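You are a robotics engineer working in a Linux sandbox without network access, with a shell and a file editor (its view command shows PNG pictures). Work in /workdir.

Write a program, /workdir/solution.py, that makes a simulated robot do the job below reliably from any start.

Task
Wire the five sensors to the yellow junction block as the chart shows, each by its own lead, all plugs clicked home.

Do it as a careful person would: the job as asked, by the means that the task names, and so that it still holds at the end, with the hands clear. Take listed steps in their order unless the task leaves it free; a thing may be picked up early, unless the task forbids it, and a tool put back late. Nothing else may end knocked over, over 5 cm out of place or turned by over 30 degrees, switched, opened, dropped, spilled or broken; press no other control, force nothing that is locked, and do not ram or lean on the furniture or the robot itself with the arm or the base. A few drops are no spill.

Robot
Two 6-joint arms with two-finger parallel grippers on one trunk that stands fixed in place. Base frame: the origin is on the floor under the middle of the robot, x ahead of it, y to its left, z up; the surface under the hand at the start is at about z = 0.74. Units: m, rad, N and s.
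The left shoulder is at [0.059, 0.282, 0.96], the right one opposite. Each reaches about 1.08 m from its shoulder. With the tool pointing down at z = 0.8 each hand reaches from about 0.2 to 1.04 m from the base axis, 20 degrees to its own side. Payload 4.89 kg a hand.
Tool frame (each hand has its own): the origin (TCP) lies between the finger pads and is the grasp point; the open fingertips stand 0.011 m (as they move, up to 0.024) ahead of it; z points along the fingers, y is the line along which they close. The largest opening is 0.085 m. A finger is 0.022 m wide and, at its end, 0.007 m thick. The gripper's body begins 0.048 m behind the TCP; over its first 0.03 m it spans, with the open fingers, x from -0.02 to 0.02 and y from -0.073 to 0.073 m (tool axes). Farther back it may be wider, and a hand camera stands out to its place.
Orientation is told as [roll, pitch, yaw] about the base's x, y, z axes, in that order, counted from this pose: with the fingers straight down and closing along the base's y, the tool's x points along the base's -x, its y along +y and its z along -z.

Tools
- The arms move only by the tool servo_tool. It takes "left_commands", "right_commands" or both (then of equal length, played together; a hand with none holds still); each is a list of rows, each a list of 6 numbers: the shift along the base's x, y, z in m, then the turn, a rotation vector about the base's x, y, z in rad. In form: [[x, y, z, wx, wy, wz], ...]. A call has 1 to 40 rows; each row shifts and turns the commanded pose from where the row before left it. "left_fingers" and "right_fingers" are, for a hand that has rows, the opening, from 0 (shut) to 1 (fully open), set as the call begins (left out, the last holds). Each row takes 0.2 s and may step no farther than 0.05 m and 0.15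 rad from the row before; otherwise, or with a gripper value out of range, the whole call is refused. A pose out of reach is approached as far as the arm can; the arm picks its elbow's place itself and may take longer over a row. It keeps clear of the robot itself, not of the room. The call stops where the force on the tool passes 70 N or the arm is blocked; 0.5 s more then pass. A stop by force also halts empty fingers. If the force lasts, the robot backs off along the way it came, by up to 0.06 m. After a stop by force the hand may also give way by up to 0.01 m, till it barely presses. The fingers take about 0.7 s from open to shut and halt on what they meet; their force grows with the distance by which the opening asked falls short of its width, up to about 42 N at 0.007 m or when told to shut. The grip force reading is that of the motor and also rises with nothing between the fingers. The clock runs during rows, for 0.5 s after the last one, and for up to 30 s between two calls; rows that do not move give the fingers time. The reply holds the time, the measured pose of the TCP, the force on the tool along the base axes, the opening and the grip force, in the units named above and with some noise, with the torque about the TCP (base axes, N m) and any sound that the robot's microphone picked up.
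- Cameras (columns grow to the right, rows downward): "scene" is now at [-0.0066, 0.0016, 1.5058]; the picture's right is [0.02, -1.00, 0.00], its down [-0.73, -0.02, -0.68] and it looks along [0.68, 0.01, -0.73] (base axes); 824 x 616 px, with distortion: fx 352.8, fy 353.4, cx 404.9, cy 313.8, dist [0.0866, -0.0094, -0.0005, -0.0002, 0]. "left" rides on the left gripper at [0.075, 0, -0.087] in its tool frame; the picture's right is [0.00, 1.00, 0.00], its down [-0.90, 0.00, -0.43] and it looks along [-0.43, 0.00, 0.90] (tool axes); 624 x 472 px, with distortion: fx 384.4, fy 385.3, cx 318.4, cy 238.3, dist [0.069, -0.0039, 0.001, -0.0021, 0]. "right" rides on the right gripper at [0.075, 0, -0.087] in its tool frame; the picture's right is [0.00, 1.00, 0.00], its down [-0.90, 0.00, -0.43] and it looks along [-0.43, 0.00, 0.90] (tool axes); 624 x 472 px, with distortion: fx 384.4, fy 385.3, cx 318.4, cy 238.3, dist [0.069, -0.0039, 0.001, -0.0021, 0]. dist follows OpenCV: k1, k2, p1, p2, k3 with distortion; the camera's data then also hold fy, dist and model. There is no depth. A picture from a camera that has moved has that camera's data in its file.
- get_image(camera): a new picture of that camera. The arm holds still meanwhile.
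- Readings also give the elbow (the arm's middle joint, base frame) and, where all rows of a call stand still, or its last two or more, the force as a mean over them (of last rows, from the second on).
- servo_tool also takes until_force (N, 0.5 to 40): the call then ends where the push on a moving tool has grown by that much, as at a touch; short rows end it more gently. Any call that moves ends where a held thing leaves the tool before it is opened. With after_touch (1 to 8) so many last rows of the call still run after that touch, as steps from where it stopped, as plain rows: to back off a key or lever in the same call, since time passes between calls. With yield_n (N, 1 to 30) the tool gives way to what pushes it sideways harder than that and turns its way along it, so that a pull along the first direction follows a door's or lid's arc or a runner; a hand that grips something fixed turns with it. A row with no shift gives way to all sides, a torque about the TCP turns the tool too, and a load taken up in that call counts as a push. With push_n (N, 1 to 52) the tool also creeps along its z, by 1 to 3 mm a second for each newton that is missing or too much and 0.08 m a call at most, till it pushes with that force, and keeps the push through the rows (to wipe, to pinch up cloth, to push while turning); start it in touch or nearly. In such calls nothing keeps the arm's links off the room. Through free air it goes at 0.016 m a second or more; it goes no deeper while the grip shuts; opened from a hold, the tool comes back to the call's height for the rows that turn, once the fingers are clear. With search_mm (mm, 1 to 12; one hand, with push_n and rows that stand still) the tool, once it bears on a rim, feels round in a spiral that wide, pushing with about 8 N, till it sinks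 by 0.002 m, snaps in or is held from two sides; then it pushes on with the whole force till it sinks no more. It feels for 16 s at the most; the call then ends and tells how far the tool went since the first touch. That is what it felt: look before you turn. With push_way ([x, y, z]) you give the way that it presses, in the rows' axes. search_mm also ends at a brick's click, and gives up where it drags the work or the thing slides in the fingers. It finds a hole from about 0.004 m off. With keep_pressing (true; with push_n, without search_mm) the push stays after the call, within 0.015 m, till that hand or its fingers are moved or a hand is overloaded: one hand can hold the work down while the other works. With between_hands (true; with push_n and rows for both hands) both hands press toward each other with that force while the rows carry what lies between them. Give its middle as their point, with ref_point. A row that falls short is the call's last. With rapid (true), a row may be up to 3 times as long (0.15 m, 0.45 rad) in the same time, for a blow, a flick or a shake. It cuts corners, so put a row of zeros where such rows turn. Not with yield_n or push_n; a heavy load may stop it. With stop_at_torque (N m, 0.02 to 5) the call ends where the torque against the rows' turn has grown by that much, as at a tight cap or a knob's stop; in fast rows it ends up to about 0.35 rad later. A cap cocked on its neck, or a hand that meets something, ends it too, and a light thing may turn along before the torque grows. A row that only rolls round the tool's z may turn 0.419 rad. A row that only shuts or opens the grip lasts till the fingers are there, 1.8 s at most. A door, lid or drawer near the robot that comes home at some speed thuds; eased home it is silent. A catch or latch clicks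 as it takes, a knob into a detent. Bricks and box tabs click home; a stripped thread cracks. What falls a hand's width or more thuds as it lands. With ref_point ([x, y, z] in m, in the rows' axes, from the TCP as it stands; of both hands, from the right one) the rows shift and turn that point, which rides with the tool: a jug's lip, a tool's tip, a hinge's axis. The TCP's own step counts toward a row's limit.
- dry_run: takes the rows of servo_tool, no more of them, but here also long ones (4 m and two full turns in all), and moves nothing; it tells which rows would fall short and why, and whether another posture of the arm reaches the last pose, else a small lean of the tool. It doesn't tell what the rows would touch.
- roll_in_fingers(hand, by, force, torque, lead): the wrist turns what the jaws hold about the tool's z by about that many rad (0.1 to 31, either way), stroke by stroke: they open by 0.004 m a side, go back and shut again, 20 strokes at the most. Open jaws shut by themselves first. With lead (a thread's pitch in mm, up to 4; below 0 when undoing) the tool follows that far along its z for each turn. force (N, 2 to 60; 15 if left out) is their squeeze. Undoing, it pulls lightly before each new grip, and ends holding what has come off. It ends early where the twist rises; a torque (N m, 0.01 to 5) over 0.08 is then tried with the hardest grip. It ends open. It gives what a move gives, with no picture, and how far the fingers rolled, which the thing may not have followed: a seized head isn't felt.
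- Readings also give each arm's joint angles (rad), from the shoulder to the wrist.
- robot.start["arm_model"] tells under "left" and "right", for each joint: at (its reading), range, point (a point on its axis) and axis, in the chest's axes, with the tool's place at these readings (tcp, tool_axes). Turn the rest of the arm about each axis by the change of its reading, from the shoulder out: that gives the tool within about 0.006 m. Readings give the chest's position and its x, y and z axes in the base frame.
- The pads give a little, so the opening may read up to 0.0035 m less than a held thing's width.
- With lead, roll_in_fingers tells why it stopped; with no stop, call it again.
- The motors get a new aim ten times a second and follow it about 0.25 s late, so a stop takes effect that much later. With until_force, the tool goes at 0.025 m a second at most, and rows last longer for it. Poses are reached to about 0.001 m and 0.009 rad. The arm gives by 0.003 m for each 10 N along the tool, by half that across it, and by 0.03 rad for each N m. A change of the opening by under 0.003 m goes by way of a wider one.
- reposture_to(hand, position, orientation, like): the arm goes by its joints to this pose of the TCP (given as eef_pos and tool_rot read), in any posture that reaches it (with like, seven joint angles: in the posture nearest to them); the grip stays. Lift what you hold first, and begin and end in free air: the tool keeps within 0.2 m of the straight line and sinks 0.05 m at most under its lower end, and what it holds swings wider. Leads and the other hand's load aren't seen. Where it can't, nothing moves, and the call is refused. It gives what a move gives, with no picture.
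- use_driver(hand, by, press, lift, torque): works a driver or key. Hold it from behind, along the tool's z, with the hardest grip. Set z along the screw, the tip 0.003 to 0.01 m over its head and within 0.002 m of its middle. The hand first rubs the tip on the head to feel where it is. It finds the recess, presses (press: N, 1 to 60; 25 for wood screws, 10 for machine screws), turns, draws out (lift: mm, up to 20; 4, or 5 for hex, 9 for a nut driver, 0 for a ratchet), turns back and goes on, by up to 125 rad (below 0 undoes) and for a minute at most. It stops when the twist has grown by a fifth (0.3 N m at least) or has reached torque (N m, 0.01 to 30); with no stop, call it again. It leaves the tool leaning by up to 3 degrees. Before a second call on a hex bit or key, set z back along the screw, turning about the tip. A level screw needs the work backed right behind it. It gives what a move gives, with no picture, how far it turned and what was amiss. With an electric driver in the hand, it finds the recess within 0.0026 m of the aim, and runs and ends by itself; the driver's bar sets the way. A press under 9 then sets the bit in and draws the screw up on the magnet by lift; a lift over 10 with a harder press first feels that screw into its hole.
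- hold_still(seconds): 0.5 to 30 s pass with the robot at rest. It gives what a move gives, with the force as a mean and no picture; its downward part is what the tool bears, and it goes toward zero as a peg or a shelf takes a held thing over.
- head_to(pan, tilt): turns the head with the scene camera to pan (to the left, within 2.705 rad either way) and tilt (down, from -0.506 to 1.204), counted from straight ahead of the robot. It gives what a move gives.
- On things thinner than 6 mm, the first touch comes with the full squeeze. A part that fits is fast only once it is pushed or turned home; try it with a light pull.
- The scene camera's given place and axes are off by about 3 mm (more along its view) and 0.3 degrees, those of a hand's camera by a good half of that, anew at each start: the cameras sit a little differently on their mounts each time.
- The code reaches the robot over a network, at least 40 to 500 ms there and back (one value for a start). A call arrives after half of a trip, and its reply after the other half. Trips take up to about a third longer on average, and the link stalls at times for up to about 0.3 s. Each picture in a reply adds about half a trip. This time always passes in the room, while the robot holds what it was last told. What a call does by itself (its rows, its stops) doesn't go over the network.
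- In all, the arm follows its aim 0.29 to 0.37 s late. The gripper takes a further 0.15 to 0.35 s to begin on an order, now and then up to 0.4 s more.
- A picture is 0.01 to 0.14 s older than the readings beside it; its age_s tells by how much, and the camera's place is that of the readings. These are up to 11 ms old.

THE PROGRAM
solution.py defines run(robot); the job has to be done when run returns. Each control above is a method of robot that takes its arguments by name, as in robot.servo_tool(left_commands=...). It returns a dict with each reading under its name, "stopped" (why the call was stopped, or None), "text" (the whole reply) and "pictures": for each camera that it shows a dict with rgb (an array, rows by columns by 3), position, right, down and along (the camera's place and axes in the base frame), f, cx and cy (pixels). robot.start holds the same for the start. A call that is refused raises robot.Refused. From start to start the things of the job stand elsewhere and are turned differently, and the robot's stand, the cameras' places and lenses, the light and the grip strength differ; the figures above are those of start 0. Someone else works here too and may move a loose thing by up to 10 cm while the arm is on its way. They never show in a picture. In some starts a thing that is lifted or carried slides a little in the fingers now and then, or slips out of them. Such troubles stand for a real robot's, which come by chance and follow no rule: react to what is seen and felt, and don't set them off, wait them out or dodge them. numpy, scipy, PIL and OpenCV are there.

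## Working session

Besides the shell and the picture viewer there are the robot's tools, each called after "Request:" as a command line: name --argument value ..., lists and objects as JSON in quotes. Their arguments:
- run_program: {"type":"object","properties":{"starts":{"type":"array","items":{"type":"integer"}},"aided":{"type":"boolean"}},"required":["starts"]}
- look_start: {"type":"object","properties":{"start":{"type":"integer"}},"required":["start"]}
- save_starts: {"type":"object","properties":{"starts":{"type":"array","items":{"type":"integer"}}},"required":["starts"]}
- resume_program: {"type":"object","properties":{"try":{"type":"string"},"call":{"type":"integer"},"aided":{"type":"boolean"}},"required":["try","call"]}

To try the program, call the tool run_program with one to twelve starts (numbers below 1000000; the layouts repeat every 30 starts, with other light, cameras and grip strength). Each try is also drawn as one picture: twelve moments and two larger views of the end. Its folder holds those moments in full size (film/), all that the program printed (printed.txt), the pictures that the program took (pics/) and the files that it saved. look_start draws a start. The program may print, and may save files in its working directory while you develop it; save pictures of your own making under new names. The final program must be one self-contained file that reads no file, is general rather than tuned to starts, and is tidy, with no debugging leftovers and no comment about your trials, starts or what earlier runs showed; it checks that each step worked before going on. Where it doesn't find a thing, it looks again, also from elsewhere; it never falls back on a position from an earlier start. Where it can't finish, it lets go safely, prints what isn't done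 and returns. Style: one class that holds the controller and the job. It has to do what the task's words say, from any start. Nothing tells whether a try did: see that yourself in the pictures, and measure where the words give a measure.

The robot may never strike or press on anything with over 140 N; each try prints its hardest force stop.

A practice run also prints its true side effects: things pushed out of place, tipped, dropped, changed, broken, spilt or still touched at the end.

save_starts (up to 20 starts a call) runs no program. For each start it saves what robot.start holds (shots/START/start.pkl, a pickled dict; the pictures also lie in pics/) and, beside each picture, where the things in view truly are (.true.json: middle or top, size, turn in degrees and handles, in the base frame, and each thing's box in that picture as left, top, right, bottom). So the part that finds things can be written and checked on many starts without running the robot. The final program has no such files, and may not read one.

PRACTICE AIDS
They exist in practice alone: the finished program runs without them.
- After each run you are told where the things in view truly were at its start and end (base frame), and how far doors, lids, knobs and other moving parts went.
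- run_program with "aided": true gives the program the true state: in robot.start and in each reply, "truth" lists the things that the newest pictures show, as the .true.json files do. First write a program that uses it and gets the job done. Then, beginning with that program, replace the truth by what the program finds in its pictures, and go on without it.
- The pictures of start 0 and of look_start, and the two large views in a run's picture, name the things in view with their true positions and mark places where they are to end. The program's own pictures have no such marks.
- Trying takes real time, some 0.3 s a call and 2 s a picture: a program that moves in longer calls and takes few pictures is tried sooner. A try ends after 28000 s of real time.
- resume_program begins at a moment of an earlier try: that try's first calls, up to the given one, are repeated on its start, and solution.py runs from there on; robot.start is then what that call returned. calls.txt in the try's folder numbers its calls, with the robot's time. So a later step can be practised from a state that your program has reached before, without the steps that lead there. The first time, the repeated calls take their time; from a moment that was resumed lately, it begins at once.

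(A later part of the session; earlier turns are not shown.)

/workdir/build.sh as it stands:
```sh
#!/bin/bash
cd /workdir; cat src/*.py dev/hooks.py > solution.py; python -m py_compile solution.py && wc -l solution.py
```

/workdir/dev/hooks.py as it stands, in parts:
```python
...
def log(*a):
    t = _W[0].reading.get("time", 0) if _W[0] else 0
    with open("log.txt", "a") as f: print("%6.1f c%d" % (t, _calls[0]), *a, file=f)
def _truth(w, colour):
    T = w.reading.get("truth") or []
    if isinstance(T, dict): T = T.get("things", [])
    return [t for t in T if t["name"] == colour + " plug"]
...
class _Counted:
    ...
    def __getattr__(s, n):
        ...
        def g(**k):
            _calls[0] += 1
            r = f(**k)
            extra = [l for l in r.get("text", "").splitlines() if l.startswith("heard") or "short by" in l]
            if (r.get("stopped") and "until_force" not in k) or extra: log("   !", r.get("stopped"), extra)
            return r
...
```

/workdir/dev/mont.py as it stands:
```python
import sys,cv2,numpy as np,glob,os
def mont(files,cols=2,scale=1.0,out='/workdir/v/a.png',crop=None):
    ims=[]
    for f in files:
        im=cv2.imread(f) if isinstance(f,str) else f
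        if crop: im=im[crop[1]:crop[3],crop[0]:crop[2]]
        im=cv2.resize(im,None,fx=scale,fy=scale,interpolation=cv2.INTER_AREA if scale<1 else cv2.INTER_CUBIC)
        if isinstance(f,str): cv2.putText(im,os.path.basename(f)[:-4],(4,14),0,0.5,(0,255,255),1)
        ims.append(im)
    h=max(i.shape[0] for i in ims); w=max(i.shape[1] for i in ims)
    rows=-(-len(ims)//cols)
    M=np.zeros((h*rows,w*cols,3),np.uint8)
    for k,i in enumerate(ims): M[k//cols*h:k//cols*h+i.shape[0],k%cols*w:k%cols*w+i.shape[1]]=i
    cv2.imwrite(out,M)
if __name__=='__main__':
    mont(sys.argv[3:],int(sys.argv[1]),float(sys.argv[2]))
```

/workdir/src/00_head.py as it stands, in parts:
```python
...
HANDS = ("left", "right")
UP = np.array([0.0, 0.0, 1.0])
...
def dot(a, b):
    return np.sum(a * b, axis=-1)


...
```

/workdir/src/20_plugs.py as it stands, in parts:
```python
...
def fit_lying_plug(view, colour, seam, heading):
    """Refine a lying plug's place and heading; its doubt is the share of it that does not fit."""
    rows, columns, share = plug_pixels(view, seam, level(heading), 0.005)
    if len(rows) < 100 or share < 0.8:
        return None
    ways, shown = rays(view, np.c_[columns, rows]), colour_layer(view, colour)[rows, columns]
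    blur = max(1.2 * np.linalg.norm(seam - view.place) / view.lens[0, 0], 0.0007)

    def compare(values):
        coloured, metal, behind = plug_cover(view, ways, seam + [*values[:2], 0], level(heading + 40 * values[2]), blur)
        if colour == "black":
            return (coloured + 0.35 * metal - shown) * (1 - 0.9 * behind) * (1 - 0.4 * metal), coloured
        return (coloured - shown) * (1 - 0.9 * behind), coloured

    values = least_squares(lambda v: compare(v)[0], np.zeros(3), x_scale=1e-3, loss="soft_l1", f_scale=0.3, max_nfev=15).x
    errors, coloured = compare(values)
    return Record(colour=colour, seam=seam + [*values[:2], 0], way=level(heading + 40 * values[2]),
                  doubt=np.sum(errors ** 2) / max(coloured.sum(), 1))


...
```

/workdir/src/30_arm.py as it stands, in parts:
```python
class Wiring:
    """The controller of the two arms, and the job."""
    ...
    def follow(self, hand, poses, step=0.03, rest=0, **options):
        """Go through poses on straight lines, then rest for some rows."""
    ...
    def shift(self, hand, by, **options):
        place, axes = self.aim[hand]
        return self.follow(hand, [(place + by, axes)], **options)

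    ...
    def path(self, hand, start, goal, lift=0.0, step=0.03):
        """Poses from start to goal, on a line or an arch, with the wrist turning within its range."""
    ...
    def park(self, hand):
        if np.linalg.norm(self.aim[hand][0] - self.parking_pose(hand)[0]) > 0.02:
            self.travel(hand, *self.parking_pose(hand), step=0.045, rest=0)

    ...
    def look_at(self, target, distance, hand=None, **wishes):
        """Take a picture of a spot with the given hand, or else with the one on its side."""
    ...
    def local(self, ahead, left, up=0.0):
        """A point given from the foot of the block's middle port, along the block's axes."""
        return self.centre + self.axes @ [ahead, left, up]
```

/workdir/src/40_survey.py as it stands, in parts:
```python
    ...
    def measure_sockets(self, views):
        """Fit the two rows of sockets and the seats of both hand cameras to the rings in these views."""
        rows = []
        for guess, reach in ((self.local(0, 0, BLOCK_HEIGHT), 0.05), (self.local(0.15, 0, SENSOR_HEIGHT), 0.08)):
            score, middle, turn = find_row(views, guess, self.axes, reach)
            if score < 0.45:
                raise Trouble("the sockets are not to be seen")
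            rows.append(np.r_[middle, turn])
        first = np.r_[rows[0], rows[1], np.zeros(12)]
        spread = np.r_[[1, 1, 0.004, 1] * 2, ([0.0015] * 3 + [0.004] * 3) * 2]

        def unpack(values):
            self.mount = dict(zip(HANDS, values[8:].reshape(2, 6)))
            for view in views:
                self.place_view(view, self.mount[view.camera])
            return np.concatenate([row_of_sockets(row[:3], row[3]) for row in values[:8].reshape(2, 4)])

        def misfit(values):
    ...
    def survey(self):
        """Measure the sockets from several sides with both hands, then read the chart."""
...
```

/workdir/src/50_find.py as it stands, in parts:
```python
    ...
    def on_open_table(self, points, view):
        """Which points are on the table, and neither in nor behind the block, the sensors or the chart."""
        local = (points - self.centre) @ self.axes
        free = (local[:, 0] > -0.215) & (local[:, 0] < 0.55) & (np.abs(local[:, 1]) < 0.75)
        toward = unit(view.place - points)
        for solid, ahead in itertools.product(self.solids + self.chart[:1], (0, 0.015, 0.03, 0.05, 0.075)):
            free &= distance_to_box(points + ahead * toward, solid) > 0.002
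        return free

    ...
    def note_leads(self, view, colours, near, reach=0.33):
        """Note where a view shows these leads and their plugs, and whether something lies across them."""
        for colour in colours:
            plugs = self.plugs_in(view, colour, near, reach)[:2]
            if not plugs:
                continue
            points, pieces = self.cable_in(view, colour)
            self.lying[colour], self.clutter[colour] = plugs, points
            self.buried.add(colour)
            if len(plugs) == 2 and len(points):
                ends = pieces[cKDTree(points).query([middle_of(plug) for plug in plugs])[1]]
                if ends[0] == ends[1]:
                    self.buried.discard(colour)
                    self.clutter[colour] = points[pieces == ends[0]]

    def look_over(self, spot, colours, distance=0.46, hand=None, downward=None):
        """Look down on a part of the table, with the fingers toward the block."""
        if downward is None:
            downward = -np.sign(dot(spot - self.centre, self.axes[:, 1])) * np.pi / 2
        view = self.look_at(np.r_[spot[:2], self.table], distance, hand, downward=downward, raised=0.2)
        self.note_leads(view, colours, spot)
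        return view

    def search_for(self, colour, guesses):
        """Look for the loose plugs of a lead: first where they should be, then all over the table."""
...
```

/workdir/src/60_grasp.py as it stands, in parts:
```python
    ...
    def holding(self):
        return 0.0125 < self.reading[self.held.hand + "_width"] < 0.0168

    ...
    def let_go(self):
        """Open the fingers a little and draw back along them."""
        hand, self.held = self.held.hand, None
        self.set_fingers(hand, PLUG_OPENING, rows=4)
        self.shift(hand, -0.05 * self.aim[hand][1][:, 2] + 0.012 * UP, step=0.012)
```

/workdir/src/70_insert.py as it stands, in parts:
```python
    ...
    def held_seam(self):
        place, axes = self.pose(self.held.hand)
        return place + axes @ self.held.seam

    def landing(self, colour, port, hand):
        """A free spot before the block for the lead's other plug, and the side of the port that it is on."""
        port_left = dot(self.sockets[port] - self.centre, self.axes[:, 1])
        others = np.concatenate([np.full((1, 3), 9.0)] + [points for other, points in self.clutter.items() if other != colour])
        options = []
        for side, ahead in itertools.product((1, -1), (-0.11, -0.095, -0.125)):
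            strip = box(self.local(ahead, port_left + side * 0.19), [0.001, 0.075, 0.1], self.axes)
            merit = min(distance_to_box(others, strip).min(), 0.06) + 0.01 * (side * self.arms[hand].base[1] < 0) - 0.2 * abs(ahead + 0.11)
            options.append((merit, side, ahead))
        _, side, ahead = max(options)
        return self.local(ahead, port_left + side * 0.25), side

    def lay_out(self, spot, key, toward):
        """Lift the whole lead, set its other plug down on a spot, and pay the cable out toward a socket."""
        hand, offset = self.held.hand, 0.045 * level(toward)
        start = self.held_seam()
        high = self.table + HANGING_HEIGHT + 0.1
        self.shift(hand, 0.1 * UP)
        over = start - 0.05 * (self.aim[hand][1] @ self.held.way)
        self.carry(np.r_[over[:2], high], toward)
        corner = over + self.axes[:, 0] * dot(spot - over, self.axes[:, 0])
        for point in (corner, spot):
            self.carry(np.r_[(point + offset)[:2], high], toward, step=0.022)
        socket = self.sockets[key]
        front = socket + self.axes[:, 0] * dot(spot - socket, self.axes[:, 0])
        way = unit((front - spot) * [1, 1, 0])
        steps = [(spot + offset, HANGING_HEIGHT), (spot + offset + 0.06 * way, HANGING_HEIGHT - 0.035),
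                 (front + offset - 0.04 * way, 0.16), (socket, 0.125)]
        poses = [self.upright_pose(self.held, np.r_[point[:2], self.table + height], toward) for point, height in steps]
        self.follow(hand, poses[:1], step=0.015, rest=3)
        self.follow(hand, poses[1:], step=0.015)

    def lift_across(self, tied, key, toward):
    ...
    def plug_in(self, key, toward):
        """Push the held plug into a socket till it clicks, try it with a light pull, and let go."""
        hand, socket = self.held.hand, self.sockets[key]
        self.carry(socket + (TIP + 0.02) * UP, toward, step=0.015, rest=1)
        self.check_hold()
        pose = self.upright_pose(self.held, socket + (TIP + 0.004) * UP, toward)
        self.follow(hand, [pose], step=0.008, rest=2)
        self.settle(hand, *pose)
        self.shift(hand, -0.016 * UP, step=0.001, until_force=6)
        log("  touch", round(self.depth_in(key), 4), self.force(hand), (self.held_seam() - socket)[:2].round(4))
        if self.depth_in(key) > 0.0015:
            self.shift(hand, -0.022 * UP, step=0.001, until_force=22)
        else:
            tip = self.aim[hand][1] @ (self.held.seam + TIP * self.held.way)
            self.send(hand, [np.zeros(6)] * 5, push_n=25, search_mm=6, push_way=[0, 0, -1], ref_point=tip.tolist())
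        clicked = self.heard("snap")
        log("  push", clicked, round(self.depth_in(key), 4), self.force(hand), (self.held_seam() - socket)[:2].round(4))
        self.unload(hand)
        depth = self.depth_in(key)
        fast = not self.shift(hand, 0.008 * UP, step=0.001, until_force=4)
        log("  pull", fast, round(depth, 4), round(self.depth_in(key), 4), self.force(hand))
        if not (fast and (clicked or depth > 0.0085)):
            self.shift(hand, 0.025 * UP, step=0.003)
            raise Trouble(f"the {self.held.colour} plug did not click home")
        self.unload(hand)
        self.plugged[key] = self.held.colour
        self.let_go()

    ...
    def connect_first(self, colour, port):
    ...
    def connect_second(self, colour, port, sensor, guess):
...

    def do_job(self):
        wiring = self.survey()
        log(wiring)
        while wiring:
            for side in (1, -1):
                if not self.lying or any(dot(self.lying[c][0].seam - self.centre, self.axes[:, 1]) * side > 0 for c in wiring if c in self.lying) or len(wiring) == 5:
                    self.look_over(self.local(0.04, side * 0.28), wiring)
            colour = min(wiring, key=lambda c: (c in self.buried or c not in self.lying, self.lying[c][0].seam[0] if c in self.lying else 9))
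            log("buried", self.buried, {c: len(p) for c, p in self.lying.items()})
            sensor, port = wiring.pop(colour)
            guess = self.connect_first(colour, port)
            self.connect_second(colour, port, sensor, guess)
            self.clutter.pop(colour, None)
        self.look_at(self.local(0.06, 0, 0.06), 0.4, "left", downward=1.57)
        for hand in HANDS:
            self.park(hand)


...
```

View /workdir/v/a.png

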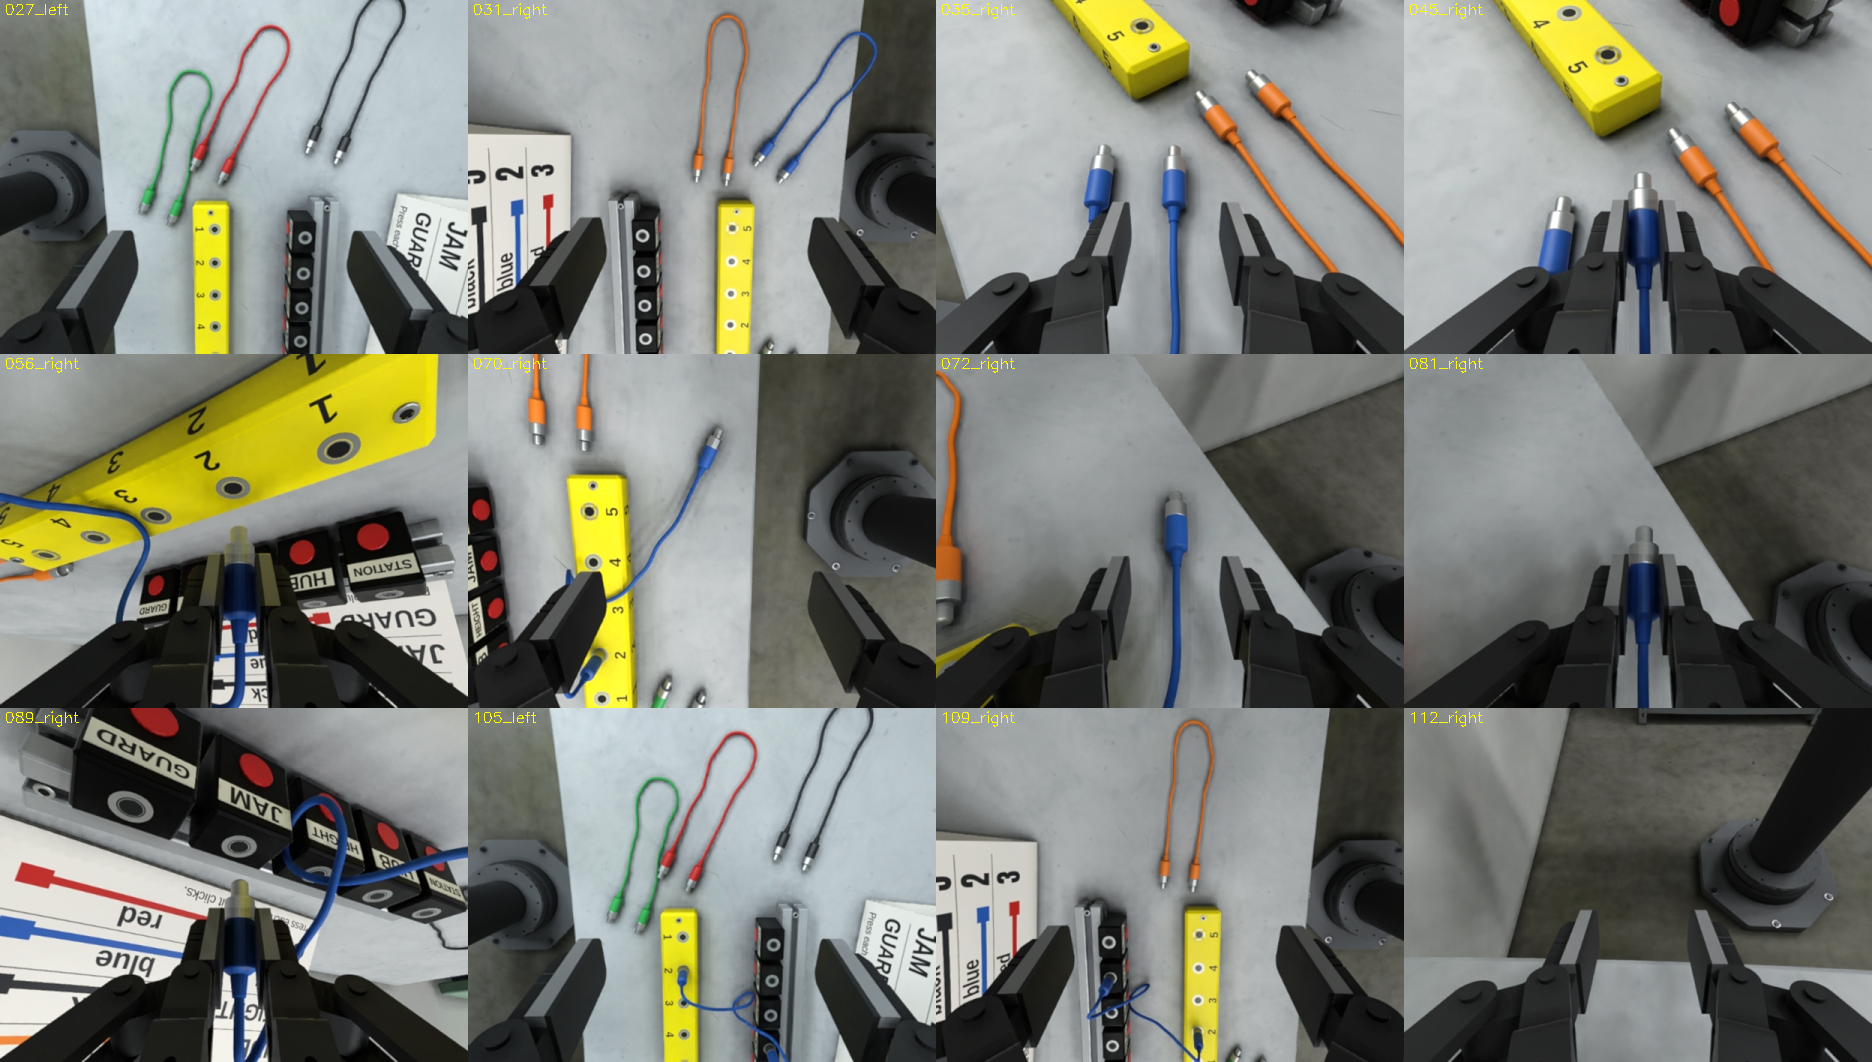

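```bash
cd /workdir; python - <<'EOF'
s=open('src/20_plugs.py').read()
s=s.replace('''    errors, coloured = compare(values)
    return Record(''','''    errors, coloured = compare(values)
    if np.percentile(view.image[rows, columns].max(-1)[coloured < 0.1], 70) < 0.55:
        return None
    return Record(''')
open('src/20_plugs.py','w').write(s)
s=open('src/40_survey.py').read()
s=s.replace("[1, 1, 0.004, 1] * 2","[1, 1, 0.0002, 1, 1, 1, 1, 1]")
open('src/40_survey.py','w').write(s)
s=open('src/50_find.py').read()
s=s.replace("local[:, 0] > -0.215","local[:, 0] > -0.195")
s=s.replace('''            if not plugs:
                continue
''','''            known = self.lying.get(colour)
            if not plugs or (known and len(known) > len(plugs)):
                continue
''')
open('src/50_find.py','w').write(s)
s=open('src/70_insert.py').read()
s=s.replace("(-0.11, -0.095, -0.125)","(-0.1, -0.085, -0.115)").replace("abs(ahead + 0.11)","abs(ahead + 0.1)")
s=s.replace("self.shift(hand, -0.016 * UP, step=0.001, until_force=6)","self.shift(hand, -0.012 * UP, step=0.001, until_force=6)")
s=s[:s.index("    def do_job")]
s+='''    def recover(self):
        if self.held and self.holding():
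            self.let_go()
        self.held = None
        for hand in HANDS:
            self.shift(hand, 0.08 * UP)

    def do_job(self):
        wiring = self.survey()
        log(wiring)
        failures = 0
        sides = {1, -1}
        while failures < 4:
            open_leads = [colour for colour, keys in wiring.items() if not all(key in self.plugged for key in keys)]
            if not open_leads:
                break
            try:
                begun = [colour for colour in open_leads if colour in self.plugged.values()]
                if begun:
                    sensor, port = wiring[begun[0]]
                    self.connect_second(begun[0], port, sensor, guess)
                    self.clutter.pop(begun[0], None)
                    continue
                for side in sides:
                    for colour in open_leads:
                        if colour in self.lying and dot(self.lying[colour][0].seam - self.centre, self.axes[:, 1]) * side > 0:
                            del self.lying[colour]
                    if any(colour not in self.lying for colour in open_leads):
                        self.look_over(self.local(0.04, side * 0.28), open_leads)
                colour = min(open_leads, key=lambda c: (c in self.buried or c not in self.lying, self.lying[c][0].seam[0] if c in self.lying else 9))
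                log("buried", self.buried, {c: len(p) for c, p in self.lying.items()})
                if colour not in self.lying:
                    self.search_for(colour, [])
                sides = {np.sign(dot(self.lying[colour][0].seam - self.centre, self.axes[:, 1]))}
                guess = self.connect_first(colour, wiring[colour][1])
            except Trouble as trouble:
                log("TROUBLE", trouble)
                failures += 1
                sides = {1, -1}
                self.recover()
        self.look_at(self.local(0.06, 0, 0.06), 0.4, "left", downward=1.57)
        for hand in HANDS:
            self.park(hand)


def run(robot):
    Wiring(robot).do_job()
'''
open('src/70_insert.py','w').write(s)
s=open('dev/hooks.py').read()
s=s.replace('''print("%6.1f c%d" % (t, _calls[0]), *a, file=f)''','''print("%6.1f c%d" % (t, _calls[0]), *[_short(x) for x in a], file=f)
def _short(x):
    if isinstance(x, Record): return "{" + " ".join(k + "=" + str(_short(v)) for k, v in vars(x).items()) + "}"
    if isinstance(x, (float, np.floating)): return round(float(x), 4)
    return x''')
s=s.replace('''            if (r.get("stopped") and "until_force" not in k) or extra: log("   !", r.get("stopped"), extra)''','''            if (r.get("stopped") and "until_force" not in k and "push_n" not in k) or [e for e in extra if e != "heard: snap"]: log("   !", (r.get("stopped") or "")[:90], extra)''')
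open('dev/hooks.py','w').write(s)
EOF
./build.sh
```

```text
1211 solution.py
```

Request:
run_program --starts '[0,5,13]' --aided true

```text
start 0: the program ran to its end; ended at 444 s after 206 calls; force stops 0; side effects: none; picture: runs/012_start0/film.png
truly, at the start (base frame, m): green lead middle [0.666, 0.263, 0.743]; green plug middle [0.606, 0.153, 0.747], turned 155.0 degrees; green plug middle [0.65, 0.133, 0.747], turned -24.0 degrees; orange lead middle [0.733, -0.331, 0.743]; orange plug middle [0.723, -0.202, 0.747], turned -6.0 degrees; orange plug middle [0.771, -0.208, 0.747], turned -6.0 degrees; black lead middle [0.933, 0.364, 0.743]; black plug middle [0.868, 0.254, 0.747], turned 160.0 degrees; black plug middle [0.913, 0.237, 0.747], turned -20.0 degrees; blue lead middle [0.574, -0.32, 0.743]; blue plug middle [0.626, -0.202, 0.747], turned -35.0 degrees; blue plug middle [0.666, -0.23, 0.747], turned -34.0 degrees; red lead middle [0.769, 0.327, 0.743]; red plug middle [0.691, 0.225, 0.747], turned 153.0 degrees; red plug middle [0.734, 0.203, 0.747], turned -27.0 degrees
truly, at the end (base frame, m): green lead middle [0.821, 0.031, 0.84]; green plug middle [0.716, -0.056, 0.789], turned -148.0 degrees; green plug middle [0.849, 0.112, 0.819], turned -105.0 degrees; orange lead middle [0.733, -0.331, 0.743]; orange plug middle [0.723, -0.202, 0.747], turned -6.0 degrees; orange plug middle [0.771, -0.208, 0.747], turned -6.0 degrees; black lead middle [0.933, 0.364, 0.743]; black plug middle [0.868, 0.254, 0.747], turned 160.0 degrees; black plug middle [0.913, 0.237, 0.747], turned -20.0 degrees; blue lead middle [0.843, 0.004, 0.822]; blue plug middle [0.85, -0.056, 0.819], turned -5.0 degrees; blue plug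 middle [0.716, 0.056, 0.789], turned 29.0 degrees; red lead middle [0.611, -0.018, 0.758]; red plug middle [0.716, 0.0, 0.789], turned -178.0 degrees; red plug middle [0.509, -0.058, 0.61], turned 62.0 degrees
plugged 5 t 443.6

start 5: the program ran to its end; ended at 409 s after 147 calls; force stops 0; side effects: none; picture: runs/012_start5/film.png
truly, at the start (base frame, m): green lead middle [0.672, 0.23, 0.743]; green plug middle [0.676, 0.102, 0.747], turned -168.0 degrees; green plug middle [0.723, 0.112, 0.747], turned 13.0 degrees; orange lead middle [0.916, -0.437, 0.743]; orange plug middle [0.87, -0.317, 0.747], turned 11.0 degrees; orange plug middle [0.917, -0.308, 0.747], turned 11.0 degrees; black lead middle [0.906, 0.249, 0.743]; black plug middle [0.864, 0.128, 0.747], turned 171.0 degrees; black plug middle [0.912, 0.121, 0.747], turned -8.0 degrees; blue lead middle [0.679, -0.466, 0.743]; blue plug middle [0.732, -0.349, 0.747], turned -35.0 degrees; blue plug middle [0.772, -0.377, 0.747], turned 145.0 degrees; red lead middle [0.793, 0.234, 0.743]; red plug middle [0.766, 0.108, 0.747], turned 179.0 degrees; red plug middle [0.814, 0.107, 0.747], turned -1.0 degrees
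truly, at the end (base frame, m): green lead middle [0.663, -0.072, 0.771]; green plug middle [0.556, -0.071, 0.62], turned -155.0 degrees; green plug middle [0.767, -0.156, 0.789], turned -148.0 degrees; orange lead middle [0.916, -0.437, 0.743]; orange plug middle [0.87, -0.317, 0.747], turned 11.0 degrees; orange plug middle [0.917, -0.308, 0.747], turned 11.0 degrees; black lead middle [0.906, 0.249, 0.743]; black plug middle [0.864, 0.128, 0.747], turned 171.0 degrees; black plug middle [0.912, 0.121, 0.747], turned -8.0 degrees; blue lead middle [0.679, -0.466, 0.743]; blue plug middle [0.732, -0.349, 0.747], turned -35.0 degrees; blue plug middle [0.772, -0.377, 0.747], turned 145.0 degrees; red lead middle [0.794, 0.234, 0.743]; red plug middle [0.767, 0.109, 0.748], turned -1.0 degrees; red plug middle [0.814, 0.107, 0.747], turned -1.0 degrees
plugged 1 t 408.8

start 13: the program ran to its end; ended at 293 s after 99 calls; force stops 0; side effects: none; picture: runs/012_start13/film.png
truly, at the start (base frame, m): green lead middle [0.742, 0.417, 0.743]; green plug middle [0.654, 0.324, 0.747], turned 147.0 degrees; green plug middle [0.695, 0.298, 0.747], turned -32.0 degrees; orange lead middle [0.81, -0.251, 0.743]; orange plug middle [0.848, -0.128, 0.747], turned -28.0 degrees; orange plug middle [0.891, -0.151, 0.747], turned -28.0 degrees; black lead middle [0.848, 0.303, 0.743]; black plug middle [0.82, 0.178, 0.747], turned 179.0 degrees; black plug middle [0.868, 0.177, 0.747], turned -1.0 degrees; blue lead middle [0.685, -0.307, 0.743]; blue plug middle [0.681, -0.178, 0.747], turned -9.0 degrees; blue plug middle [0.729, -0.186, 0.747], turned 171.0 degrees; red lead middle [0.839, 0.387, 0.745]; red plug middle [0.794, 0.266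, 0.747], turned 171.0 degrees; red plug middle [0.842, 0.259, 0.747], turned 169.0 degrees
truly, at the end (base frame, m): green lead middle [0.742, 0.417, 0.743]; green plug middle [0.654, 0.324, 0.747], turned 147.0 degrees; green plug middle [0.695, 0.298, 0.747], turned -32.0 degrees; orange lead middle [0.81, -0.251, 0.743]; orange plug middle [0.848, -0.128, 0.747], turned -28.0 degrees; orange plug middle [0.891, -0.151, 0.747], turned -28.0 degrees; black lead middle [0.848, 0.304, 0.743]; black plug middle [0.82, 0.178, 0.747], turned 179.0 degrees; black plug middle [0.869, 0.177, 0.748], turned -2.0 degrees; blue lead middle [0.685, -0.307, 0.743]; blue plug middle [0.681, -0.178, 0.747], turned -9.0 degrees; blue plug middle [0.729, -0.186, 0.747], turned 171.0 degrees; red lead middle [0.655, 0.032, 0.753]; red plug middle [0.766, 0.05, 0.789], turned 141.0 degrees; red plug middle [0.562, 0.006, 0.591], turned 75.0 degrees
plugged 1 t 293.4
```

```bash
cd /workdir; grep -v -e close -e down -e pull -e pairing runs/012_start0/log.txt | cut -c1-250 | tail -n +3 | head -40;  grep -v -e close -e down -e pull -e pairing runs/012_start5/log.txt | cut -c1-250 | tail -n +3 | head -20; grep -v -e close -e down -e pull -e pairing runs/012_start13/log.txt | cut -c1-250 | tail -n +3 | head -20
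```

```text
  67.9 c24 buried {'black'} {'green': 2, 'black': 2, 'red': 2, 'orange': 2, 'blue': 2}
  67.9 c24 first green {cost=1.2671 plug={colour=green seam=[0.6043 0.147  0.748 ] way=[-0.4094 -0.9123  0.    ] doubt=0.0545} hand=left slant=0.6109 toward=3.6652} (array([0.6007, 0.1939, 0.7405]), 1)
  90.6 c33   grip 0.0146 42.0 [0.2 0.1 1. ] {colour=green seam=[-0.0007  0.      0.0276] way=[0.5752 0.     0.818 ] hand=left}
 116.3 c46   touch 0.0056 [-0.1  0.9  4.2] [0.0003 0.    ]
 121.0 c47   push True 0.0134 [-2.9  1.9  2.4] [ 0.0004 -0.0002]
 135.1 c55 second green {cost=2.4045 plug={colour=green seam=[0.6831 0.1951 0.748 ] way=[0.1024 0.9947 0.    ] doubt=0.0648} hand=left slant=1.1694 toward=2.618} rel [-0.033  0.251 -0.025]
 149.0 c63   grip 0.0143 41.4 [-0.2 -0.2  0.2] {colour=green seam=[0.0072 0.     0.0251] way=[0.9191 0.     0.394 ] hand=left}
 169.8 c76   touch 0.0059 [-0.9 -0.2  5.1] [-0.0009  0.0006]
 174.5 c77   push True 0.0124 [-2.5 -1.2  2.7] [-0.0007  0.0004]
 184.9 c83 buried {'green', 'black'} {'black': 2, 'orange': 2, 'blue': 2, 'green': 2, 'red': 2}
 184.9 c83 first blue {cost=1.1733 plug={colour=blue seam=[ 0.6693 -0.224   0.748 ] way=[0.5685 0.8227 0.    ] doubt=0.0465} hand=right slant=0.6109 toward=3.6652} (array([0.6156, 0.306 , 0.7405]), 1)
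 207.8 c92   grip 0.0148 42.1 [ 0.2 -1.3  0.1] {colour=blue seam=[-0.002   0.      0.0272] way=[0.5719 0.     0.8203] hand=right}
 241.7 c106   touch 0.0056 [ 0.2 -1.3  3.1] [-0.0003  0.    ]
 246.6 c107   push True 0.0123 [ 0.6 -0.1  0.4] [0.0002 0.0001]
 259.6 c113 second blue {cost=1.1802 plug={colour=blue seam=[0.6192 0.2207 0.748 ] way=[-0.1814  0.9834  0.    ] doubt=0.053} hand=left slant=0.6109 toward=2.618} rel [-0.096  0.165 -0.025]
 271.3 c119   grip 0.0147 41.8 [ 0.3 -0.4 -0.2] {colour=blue seam=[-0.0005  0.      0.0272] way=[0.5809 0.     0.814 ] hand=left}
 292.8 c132   touch 0.0061 [ 1.8 -3.8 -0.9] [-0.0003  0.    ]
 297.6 c133   push True 0.0127 [-2.2 -3.5  3.5] [ 0.0002 -0.0002]
 312.1 c140 buried {'green', 'blue', 'black'} {'black': 2, 'green': 2, 'red': 2, 'blue': 1, 'orange': 2}
 312.1 c140 first red {cost=1.525 plug={colour=red seam=[0.6873 0.2364 0.748 ] way=[-0.449  -0.8935  0.    ] doubt=0.0416} hand=left slant=0.6109 toward=3.1416} (array([ 0.6161, -0.25  ,  0.7405]), -1)
 332.4 c147   grip 0.0151 41.5 [-0.2  0.3  0. ] {colour=red seam=[0.0004 0.     0.0271] way=[0.5735 0.     0.8192] hand=left}
 366.5 c162   touch 0.0057 [-0.5  0.9  3.2] [0.0003 0.0001]
 371.6 c163   push True 0.0141 [ 1.5 -0.5 -0.2] [ 0.0001 -0.0003]
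 389.6 c173 TROUBLE no red plug can be gripped
 402.2 c182 TROUBLE no red plug can be gripped
 414.7 c191 TROUBLE no red plug can be gripped
 427.2 c200 TROUBLE no red plug can be gripped
  76.2 c24 buried {'blue', 'black'} {'green': 2, 'black': 2, 'blue': 2, 'red': 2, 'orange': 2}
  76.2 c24 first green {cost=1.4791 plug={colour=green seam=[0.7247 0.1066 0.7485] way=[ 0.216  -0.9764  0.    ] doubt=0.0545} hand=left slant=0.6981 toward=3.6652} (array([0.6662, 0.0945, 0.741 ]), 1)
 100.7 c33   grip 0.0148 33.8 [-0.1  0.4 -0.1] {colour=green seam=[0.0011 0.     0.028 ] way=[0.6433 0.     0.7656] hand=left}
 132.4 c48   touch 0.0053 [ 2.  -0.5  3.3] [ 0.0001 -0.0002]
 137.8 c49   push True 0.0132 [ 0.3 -2.3  1.5] [ 0.0002 -0.0008]
 202.5 c75 TROUBLE no green plug can be gripped
 206.2 c77    !  ['right hand out of reach, approached as far as the arm can: row 2 (row 2: joint 3 at its end (1 is at the shoulder); short by 0.016 m and 0.0 rad)']
 264.4 c97 TROUBLE no green plug can be gripped
 268.0 c99    !  ['right hand out of reach, approached as far as the arm can: row 3 (row 3: joint 3 at its end (1 is at the shoulder); short by 0.026 m and 0.0 rad)']
 326.4 c119 TROUBLE no green plug can be gripped
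 329.9 c121    !  ['right hand out of reach, approached as far as the arm can: row 2 (row 2: joint 3 at its end (1 is at the shoulder); short by 0.015 m and 0.0 rad)']
 388.8 c141 TROUBLE no green plug can be gripped
 393.3 c143    !  ['right hand out of reach, approached as far as the arm can: row 2 (row 2: joint 3 at its end (1 is at the shoulder); short by 0.01 m and 0.0 rad)']
  75.3 c24 buried {'green', 'blue'} {'green': 2, 'black': 2, 'red': 2, 'orange': 2, 'blue': 2}
  75.3 c24 first black {cost=2.0582 plug={colour=black seam=[ 0.579  -0.0928  0.7475] way=[-0.1115  0.9938  0.    ] doubt=0.0942} hand=right slant=0.6109 toward=3.6652} (array([0.6664, 0.1885, 0.74  ]), 1)
  86.8 c26 TROUBLE the black plug is not where it was
 110.3 c34 buried {'green', 'blue'} {'black': 2, 'green': 2, 'red': 2, 'orange': 2, 'blue': 2}
 110.3 c34 first black {cost=0.8051 plug={colour=black seam=[ 0.5339 -0.3765  0.7475] way=[-0.9998  0.0216  0.    ] doubt=0.1196} hand=right slant=0.6109 toward=3.6652} (array([0.6664, 0.1885, 0.74  ]), 1)
 119.1 c36 TROUBLE the black plug is not where it was
 141.2 c44 buried {'green'} {'black': 2, 'green': 2, 'red': 2, 'orange': 2, 'blue': 2}
 141.2 c44 first black {cost=3.4455 plug={colour=black seam=[ 0.581  -0.1376  0.7475] way=[ 0.0007 -1.      0.    ] doubt=0.1226} hand=right slant=0.6109 toward=3.6652} (array([0.6664, 0.1885, 0.74  ]), 1)
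 149.9 c46 TROUBLE the black plug has moved
 176.4 c54 buried {'green', 'blue', 'black'} {'black': 2, 'green': 2, 'red': 2, 'orange': 2, 'blue': 2}
 176.4 c54 first red {cost=1.0823 plug={colour=red seam=[0.7922 0.2592 0.7475] way=[-0.1449 -0.9895  0.    ] doubt=0.0398} hand=left slant=0.6109 toward=2.618} (array([ 0.6499, -0.1994,  0.74  ]), -1)
 199.3 c61   grip 0.0149 42.1 [0.5 0.4 0. ] {colour=red seam=[-0.0016  0.      0.0268] way=[0.5678 0.     0.8232] hand=left}
 237.4 c76   touch 0.006 [1.4 0.1 5.6] [-0.0003 -0.0003]
 242.7 c77   push True 0.0149 [-2.3  1.9 25.6] [ 0.001  -0.0006]
 275.8 c93 TROUBLE no red plug can be gripped
```

View /workdir/runs/012_start13/film.png

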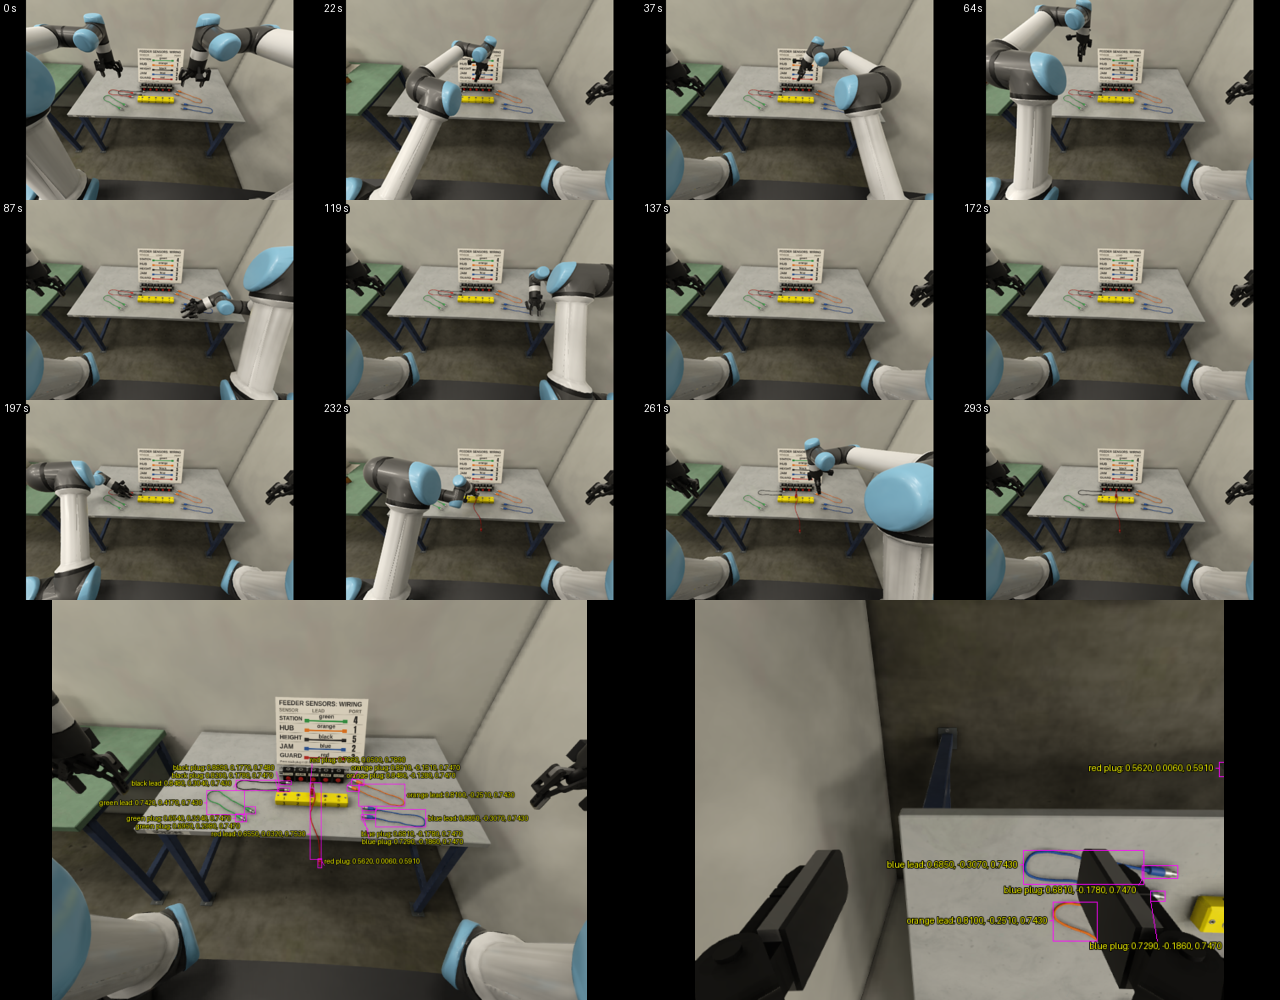

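```bash
cd /workdir; cat >> dev/hooks.py <<'EOF'
def spy(w, tag):
    r = w.robot.get_image(camera="scene"); keep = w.reading; w.reading = r
    A = w.held_seam() if "left_eef_pos" in r else None
    T = _truth(w, w.held.colour); w.reading = keep
    A = w.held_seam()
    log("   spy", tag, "A", (A - w.centre).round(3), [((np.array(t["centre"]) - w.centre).round(3).tolist(), t["tilt"]) for t in T])
EOF
python - <<'EOF'
s=open('/workdir/src/70_insert.py').read()
s=s.replace('''        corner = over +''','''        spy(self, "lifted")
        corner = over +''')
s=s.replace('''toward, step=0.022)
        socket = self.sockets[key]
''','''toward, step=0.022)
            spy(self, "over")
        socket = self.sockets[key]
''')
s=s.replace('''        self.follow(hand, poses[1:], step=0.015)
''','''        spy(self, "touch")
        for pose in poses[1:]:
            self.follow(hand, [pose], step=0.015)
            spy(self, "lay")
''')
s=s.replace("while failures < 4","while failures < 4 and len(self.plugged) < 3")
open('/workdir/src/70_insert.py','w').write(s)
EOF
./build.sh
```

```text
1222 solution.py
```

Request:
run_program --starts '[5]' --aided true

```text
start 5: the program ran to its end; ended at 199 s after 82 calls; force stops 0; side effects: none; picture: runs/013_start5/film.png
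truly, at the start (base frame, m): green lead middle [0.672, 0.23, 0.743]; green plug middle [0.676, 0.102, 0.747], turned -168.0 degrees; green plug middle [0.723, 0.112, 0.747], turned 13.0 degrees; orange lead middle [0.916, -0.437, 0.743]; orange plug middle [0.87, -0.317, 0.747], turned 11.0 degrees; orange plug middle [0.917, -0.308, 0.747], turned 11.0 degrees; black lead middle [0.906, 0.249, 0.743]; black plug middle [0.864, 0.128, 0.747], turned 171.0 degrees; black plug middle [0.912, 0.121, 0.747], turned -8.0 degrees; blue lead middle [0.679, -0.466, 0.743]; blue plug middle [0.732, -0.349, 0.747], turned -35.0 degrees; blue plug middle [0.772, -0.377, 0.747], turned 145.0 degrees; red lead middle [0.793, 0.234, 0.743]; red plug middle [0.766, 0.108, 0.747], turned 179.0 degrees; red plug middle [0.814, 0.107, 0.747], turned -1.0 degrees
truly, at the end (base frame, m): green lead middle [0.649, -0.088, 0.759]; green plug middle [0.568, -0.08, 0.584], turned -119.0 degrees; green plug middle [0.766, -0.156, 0.789], turned -151.0 degrees; orange lead middle [0.916, -0.437, 0.743]; orange plug middle [0.87, -0.317, 0.747], turned 11.0 degrees; orange plug middle [0.917, -0.308, 0.747], turned 11.0 degrees; black lead middle [0.906, 0.249, 0.743]; black plug middle [0.864, 0.128, 0.747], turned 171.0 degrees; black plug middle [0.912, 0.121, 0.747], turned -8.0 degrees; blue lead middle [0.679, -0.466, 0.743]; blue plug middle [0.732, -0.349, 0.747], turned -35.0 degrees; blue plug middle [0.772, -0.377, 0.747], turned 145.0 degrees; red lead middle [0.81, 0.234, 0.743]; red plug middle [0.767, 0.112, 0.747], turned -8.0 degrees; red plug middle [0.815, 0.107, 0.747], turned -2.0 degrees
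plugged 1 t 198.4
```

```bash
cd /workdir; grep -e spy -e first runs/013_start5/log.txt | cut -c1-250; python - <<'EOF'
import sys,glob; sys.path.insert(0,'dev')
from mont import mont
f=sorted(glob.glob('runs/013_start5/pics/*scene.png'))[2:9]
mont(f,4,1.3,crop=(150,20,520,480))
EOF
```

```text
  80.5 c24 first green {cost=1.4756 plug={colour=green seam=[0.7247 0.1069 0.7481] way=[ 0.2182 -0.9759  0.    ] doubt=0.0535} hand=left slant=0.6981 toward=3.6652} (array([0.6662, 0.0944, 0.7406]), 1)
 115.7 c38    spy lifted A [-0.053  0.257  0.408] [([0.015, 0.354, 0.09], 6), ([-0.053, 0.257, 0.413], 1)]
 118.1 c40    spy over A [-0.137  0.233  0.406] [([-0.092, 0.289, 0.071], 4), ([-0.138, 0.234, 0.412], 1)]
 120.1 c42    spy over A [-0.139  0.174  0.407] [([-0.133, 0.175, 0.069], 11), ([-0.138, 0.175, 0.413], 1)]
 123.4 c44    spy touch A [-0.139  0.175  0.305] [([-0.192, 0.217, -0.028], 11), ([-0.139, 0.176, 0.311], 1)]
 125.7 c46    spy lay A [-0.14   0.115  0.27 ] [([-0.19, 0.169, -0.062], 5), ([-0.14, 0.116, 0.276], 1)]
 129.6 c48    spy lay A [-0.139 -0.036  0.159] [([-0.195, 0.039, -0.16], 5), ([-0.138, -0.035, 0.164], 1)]
 133.0 c50    spy lay A [-0.    -0.053  0.126] [([-0.208, 0.03, -0.128], 4), ([0.0, -0.053, 0.132], 1)]
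```

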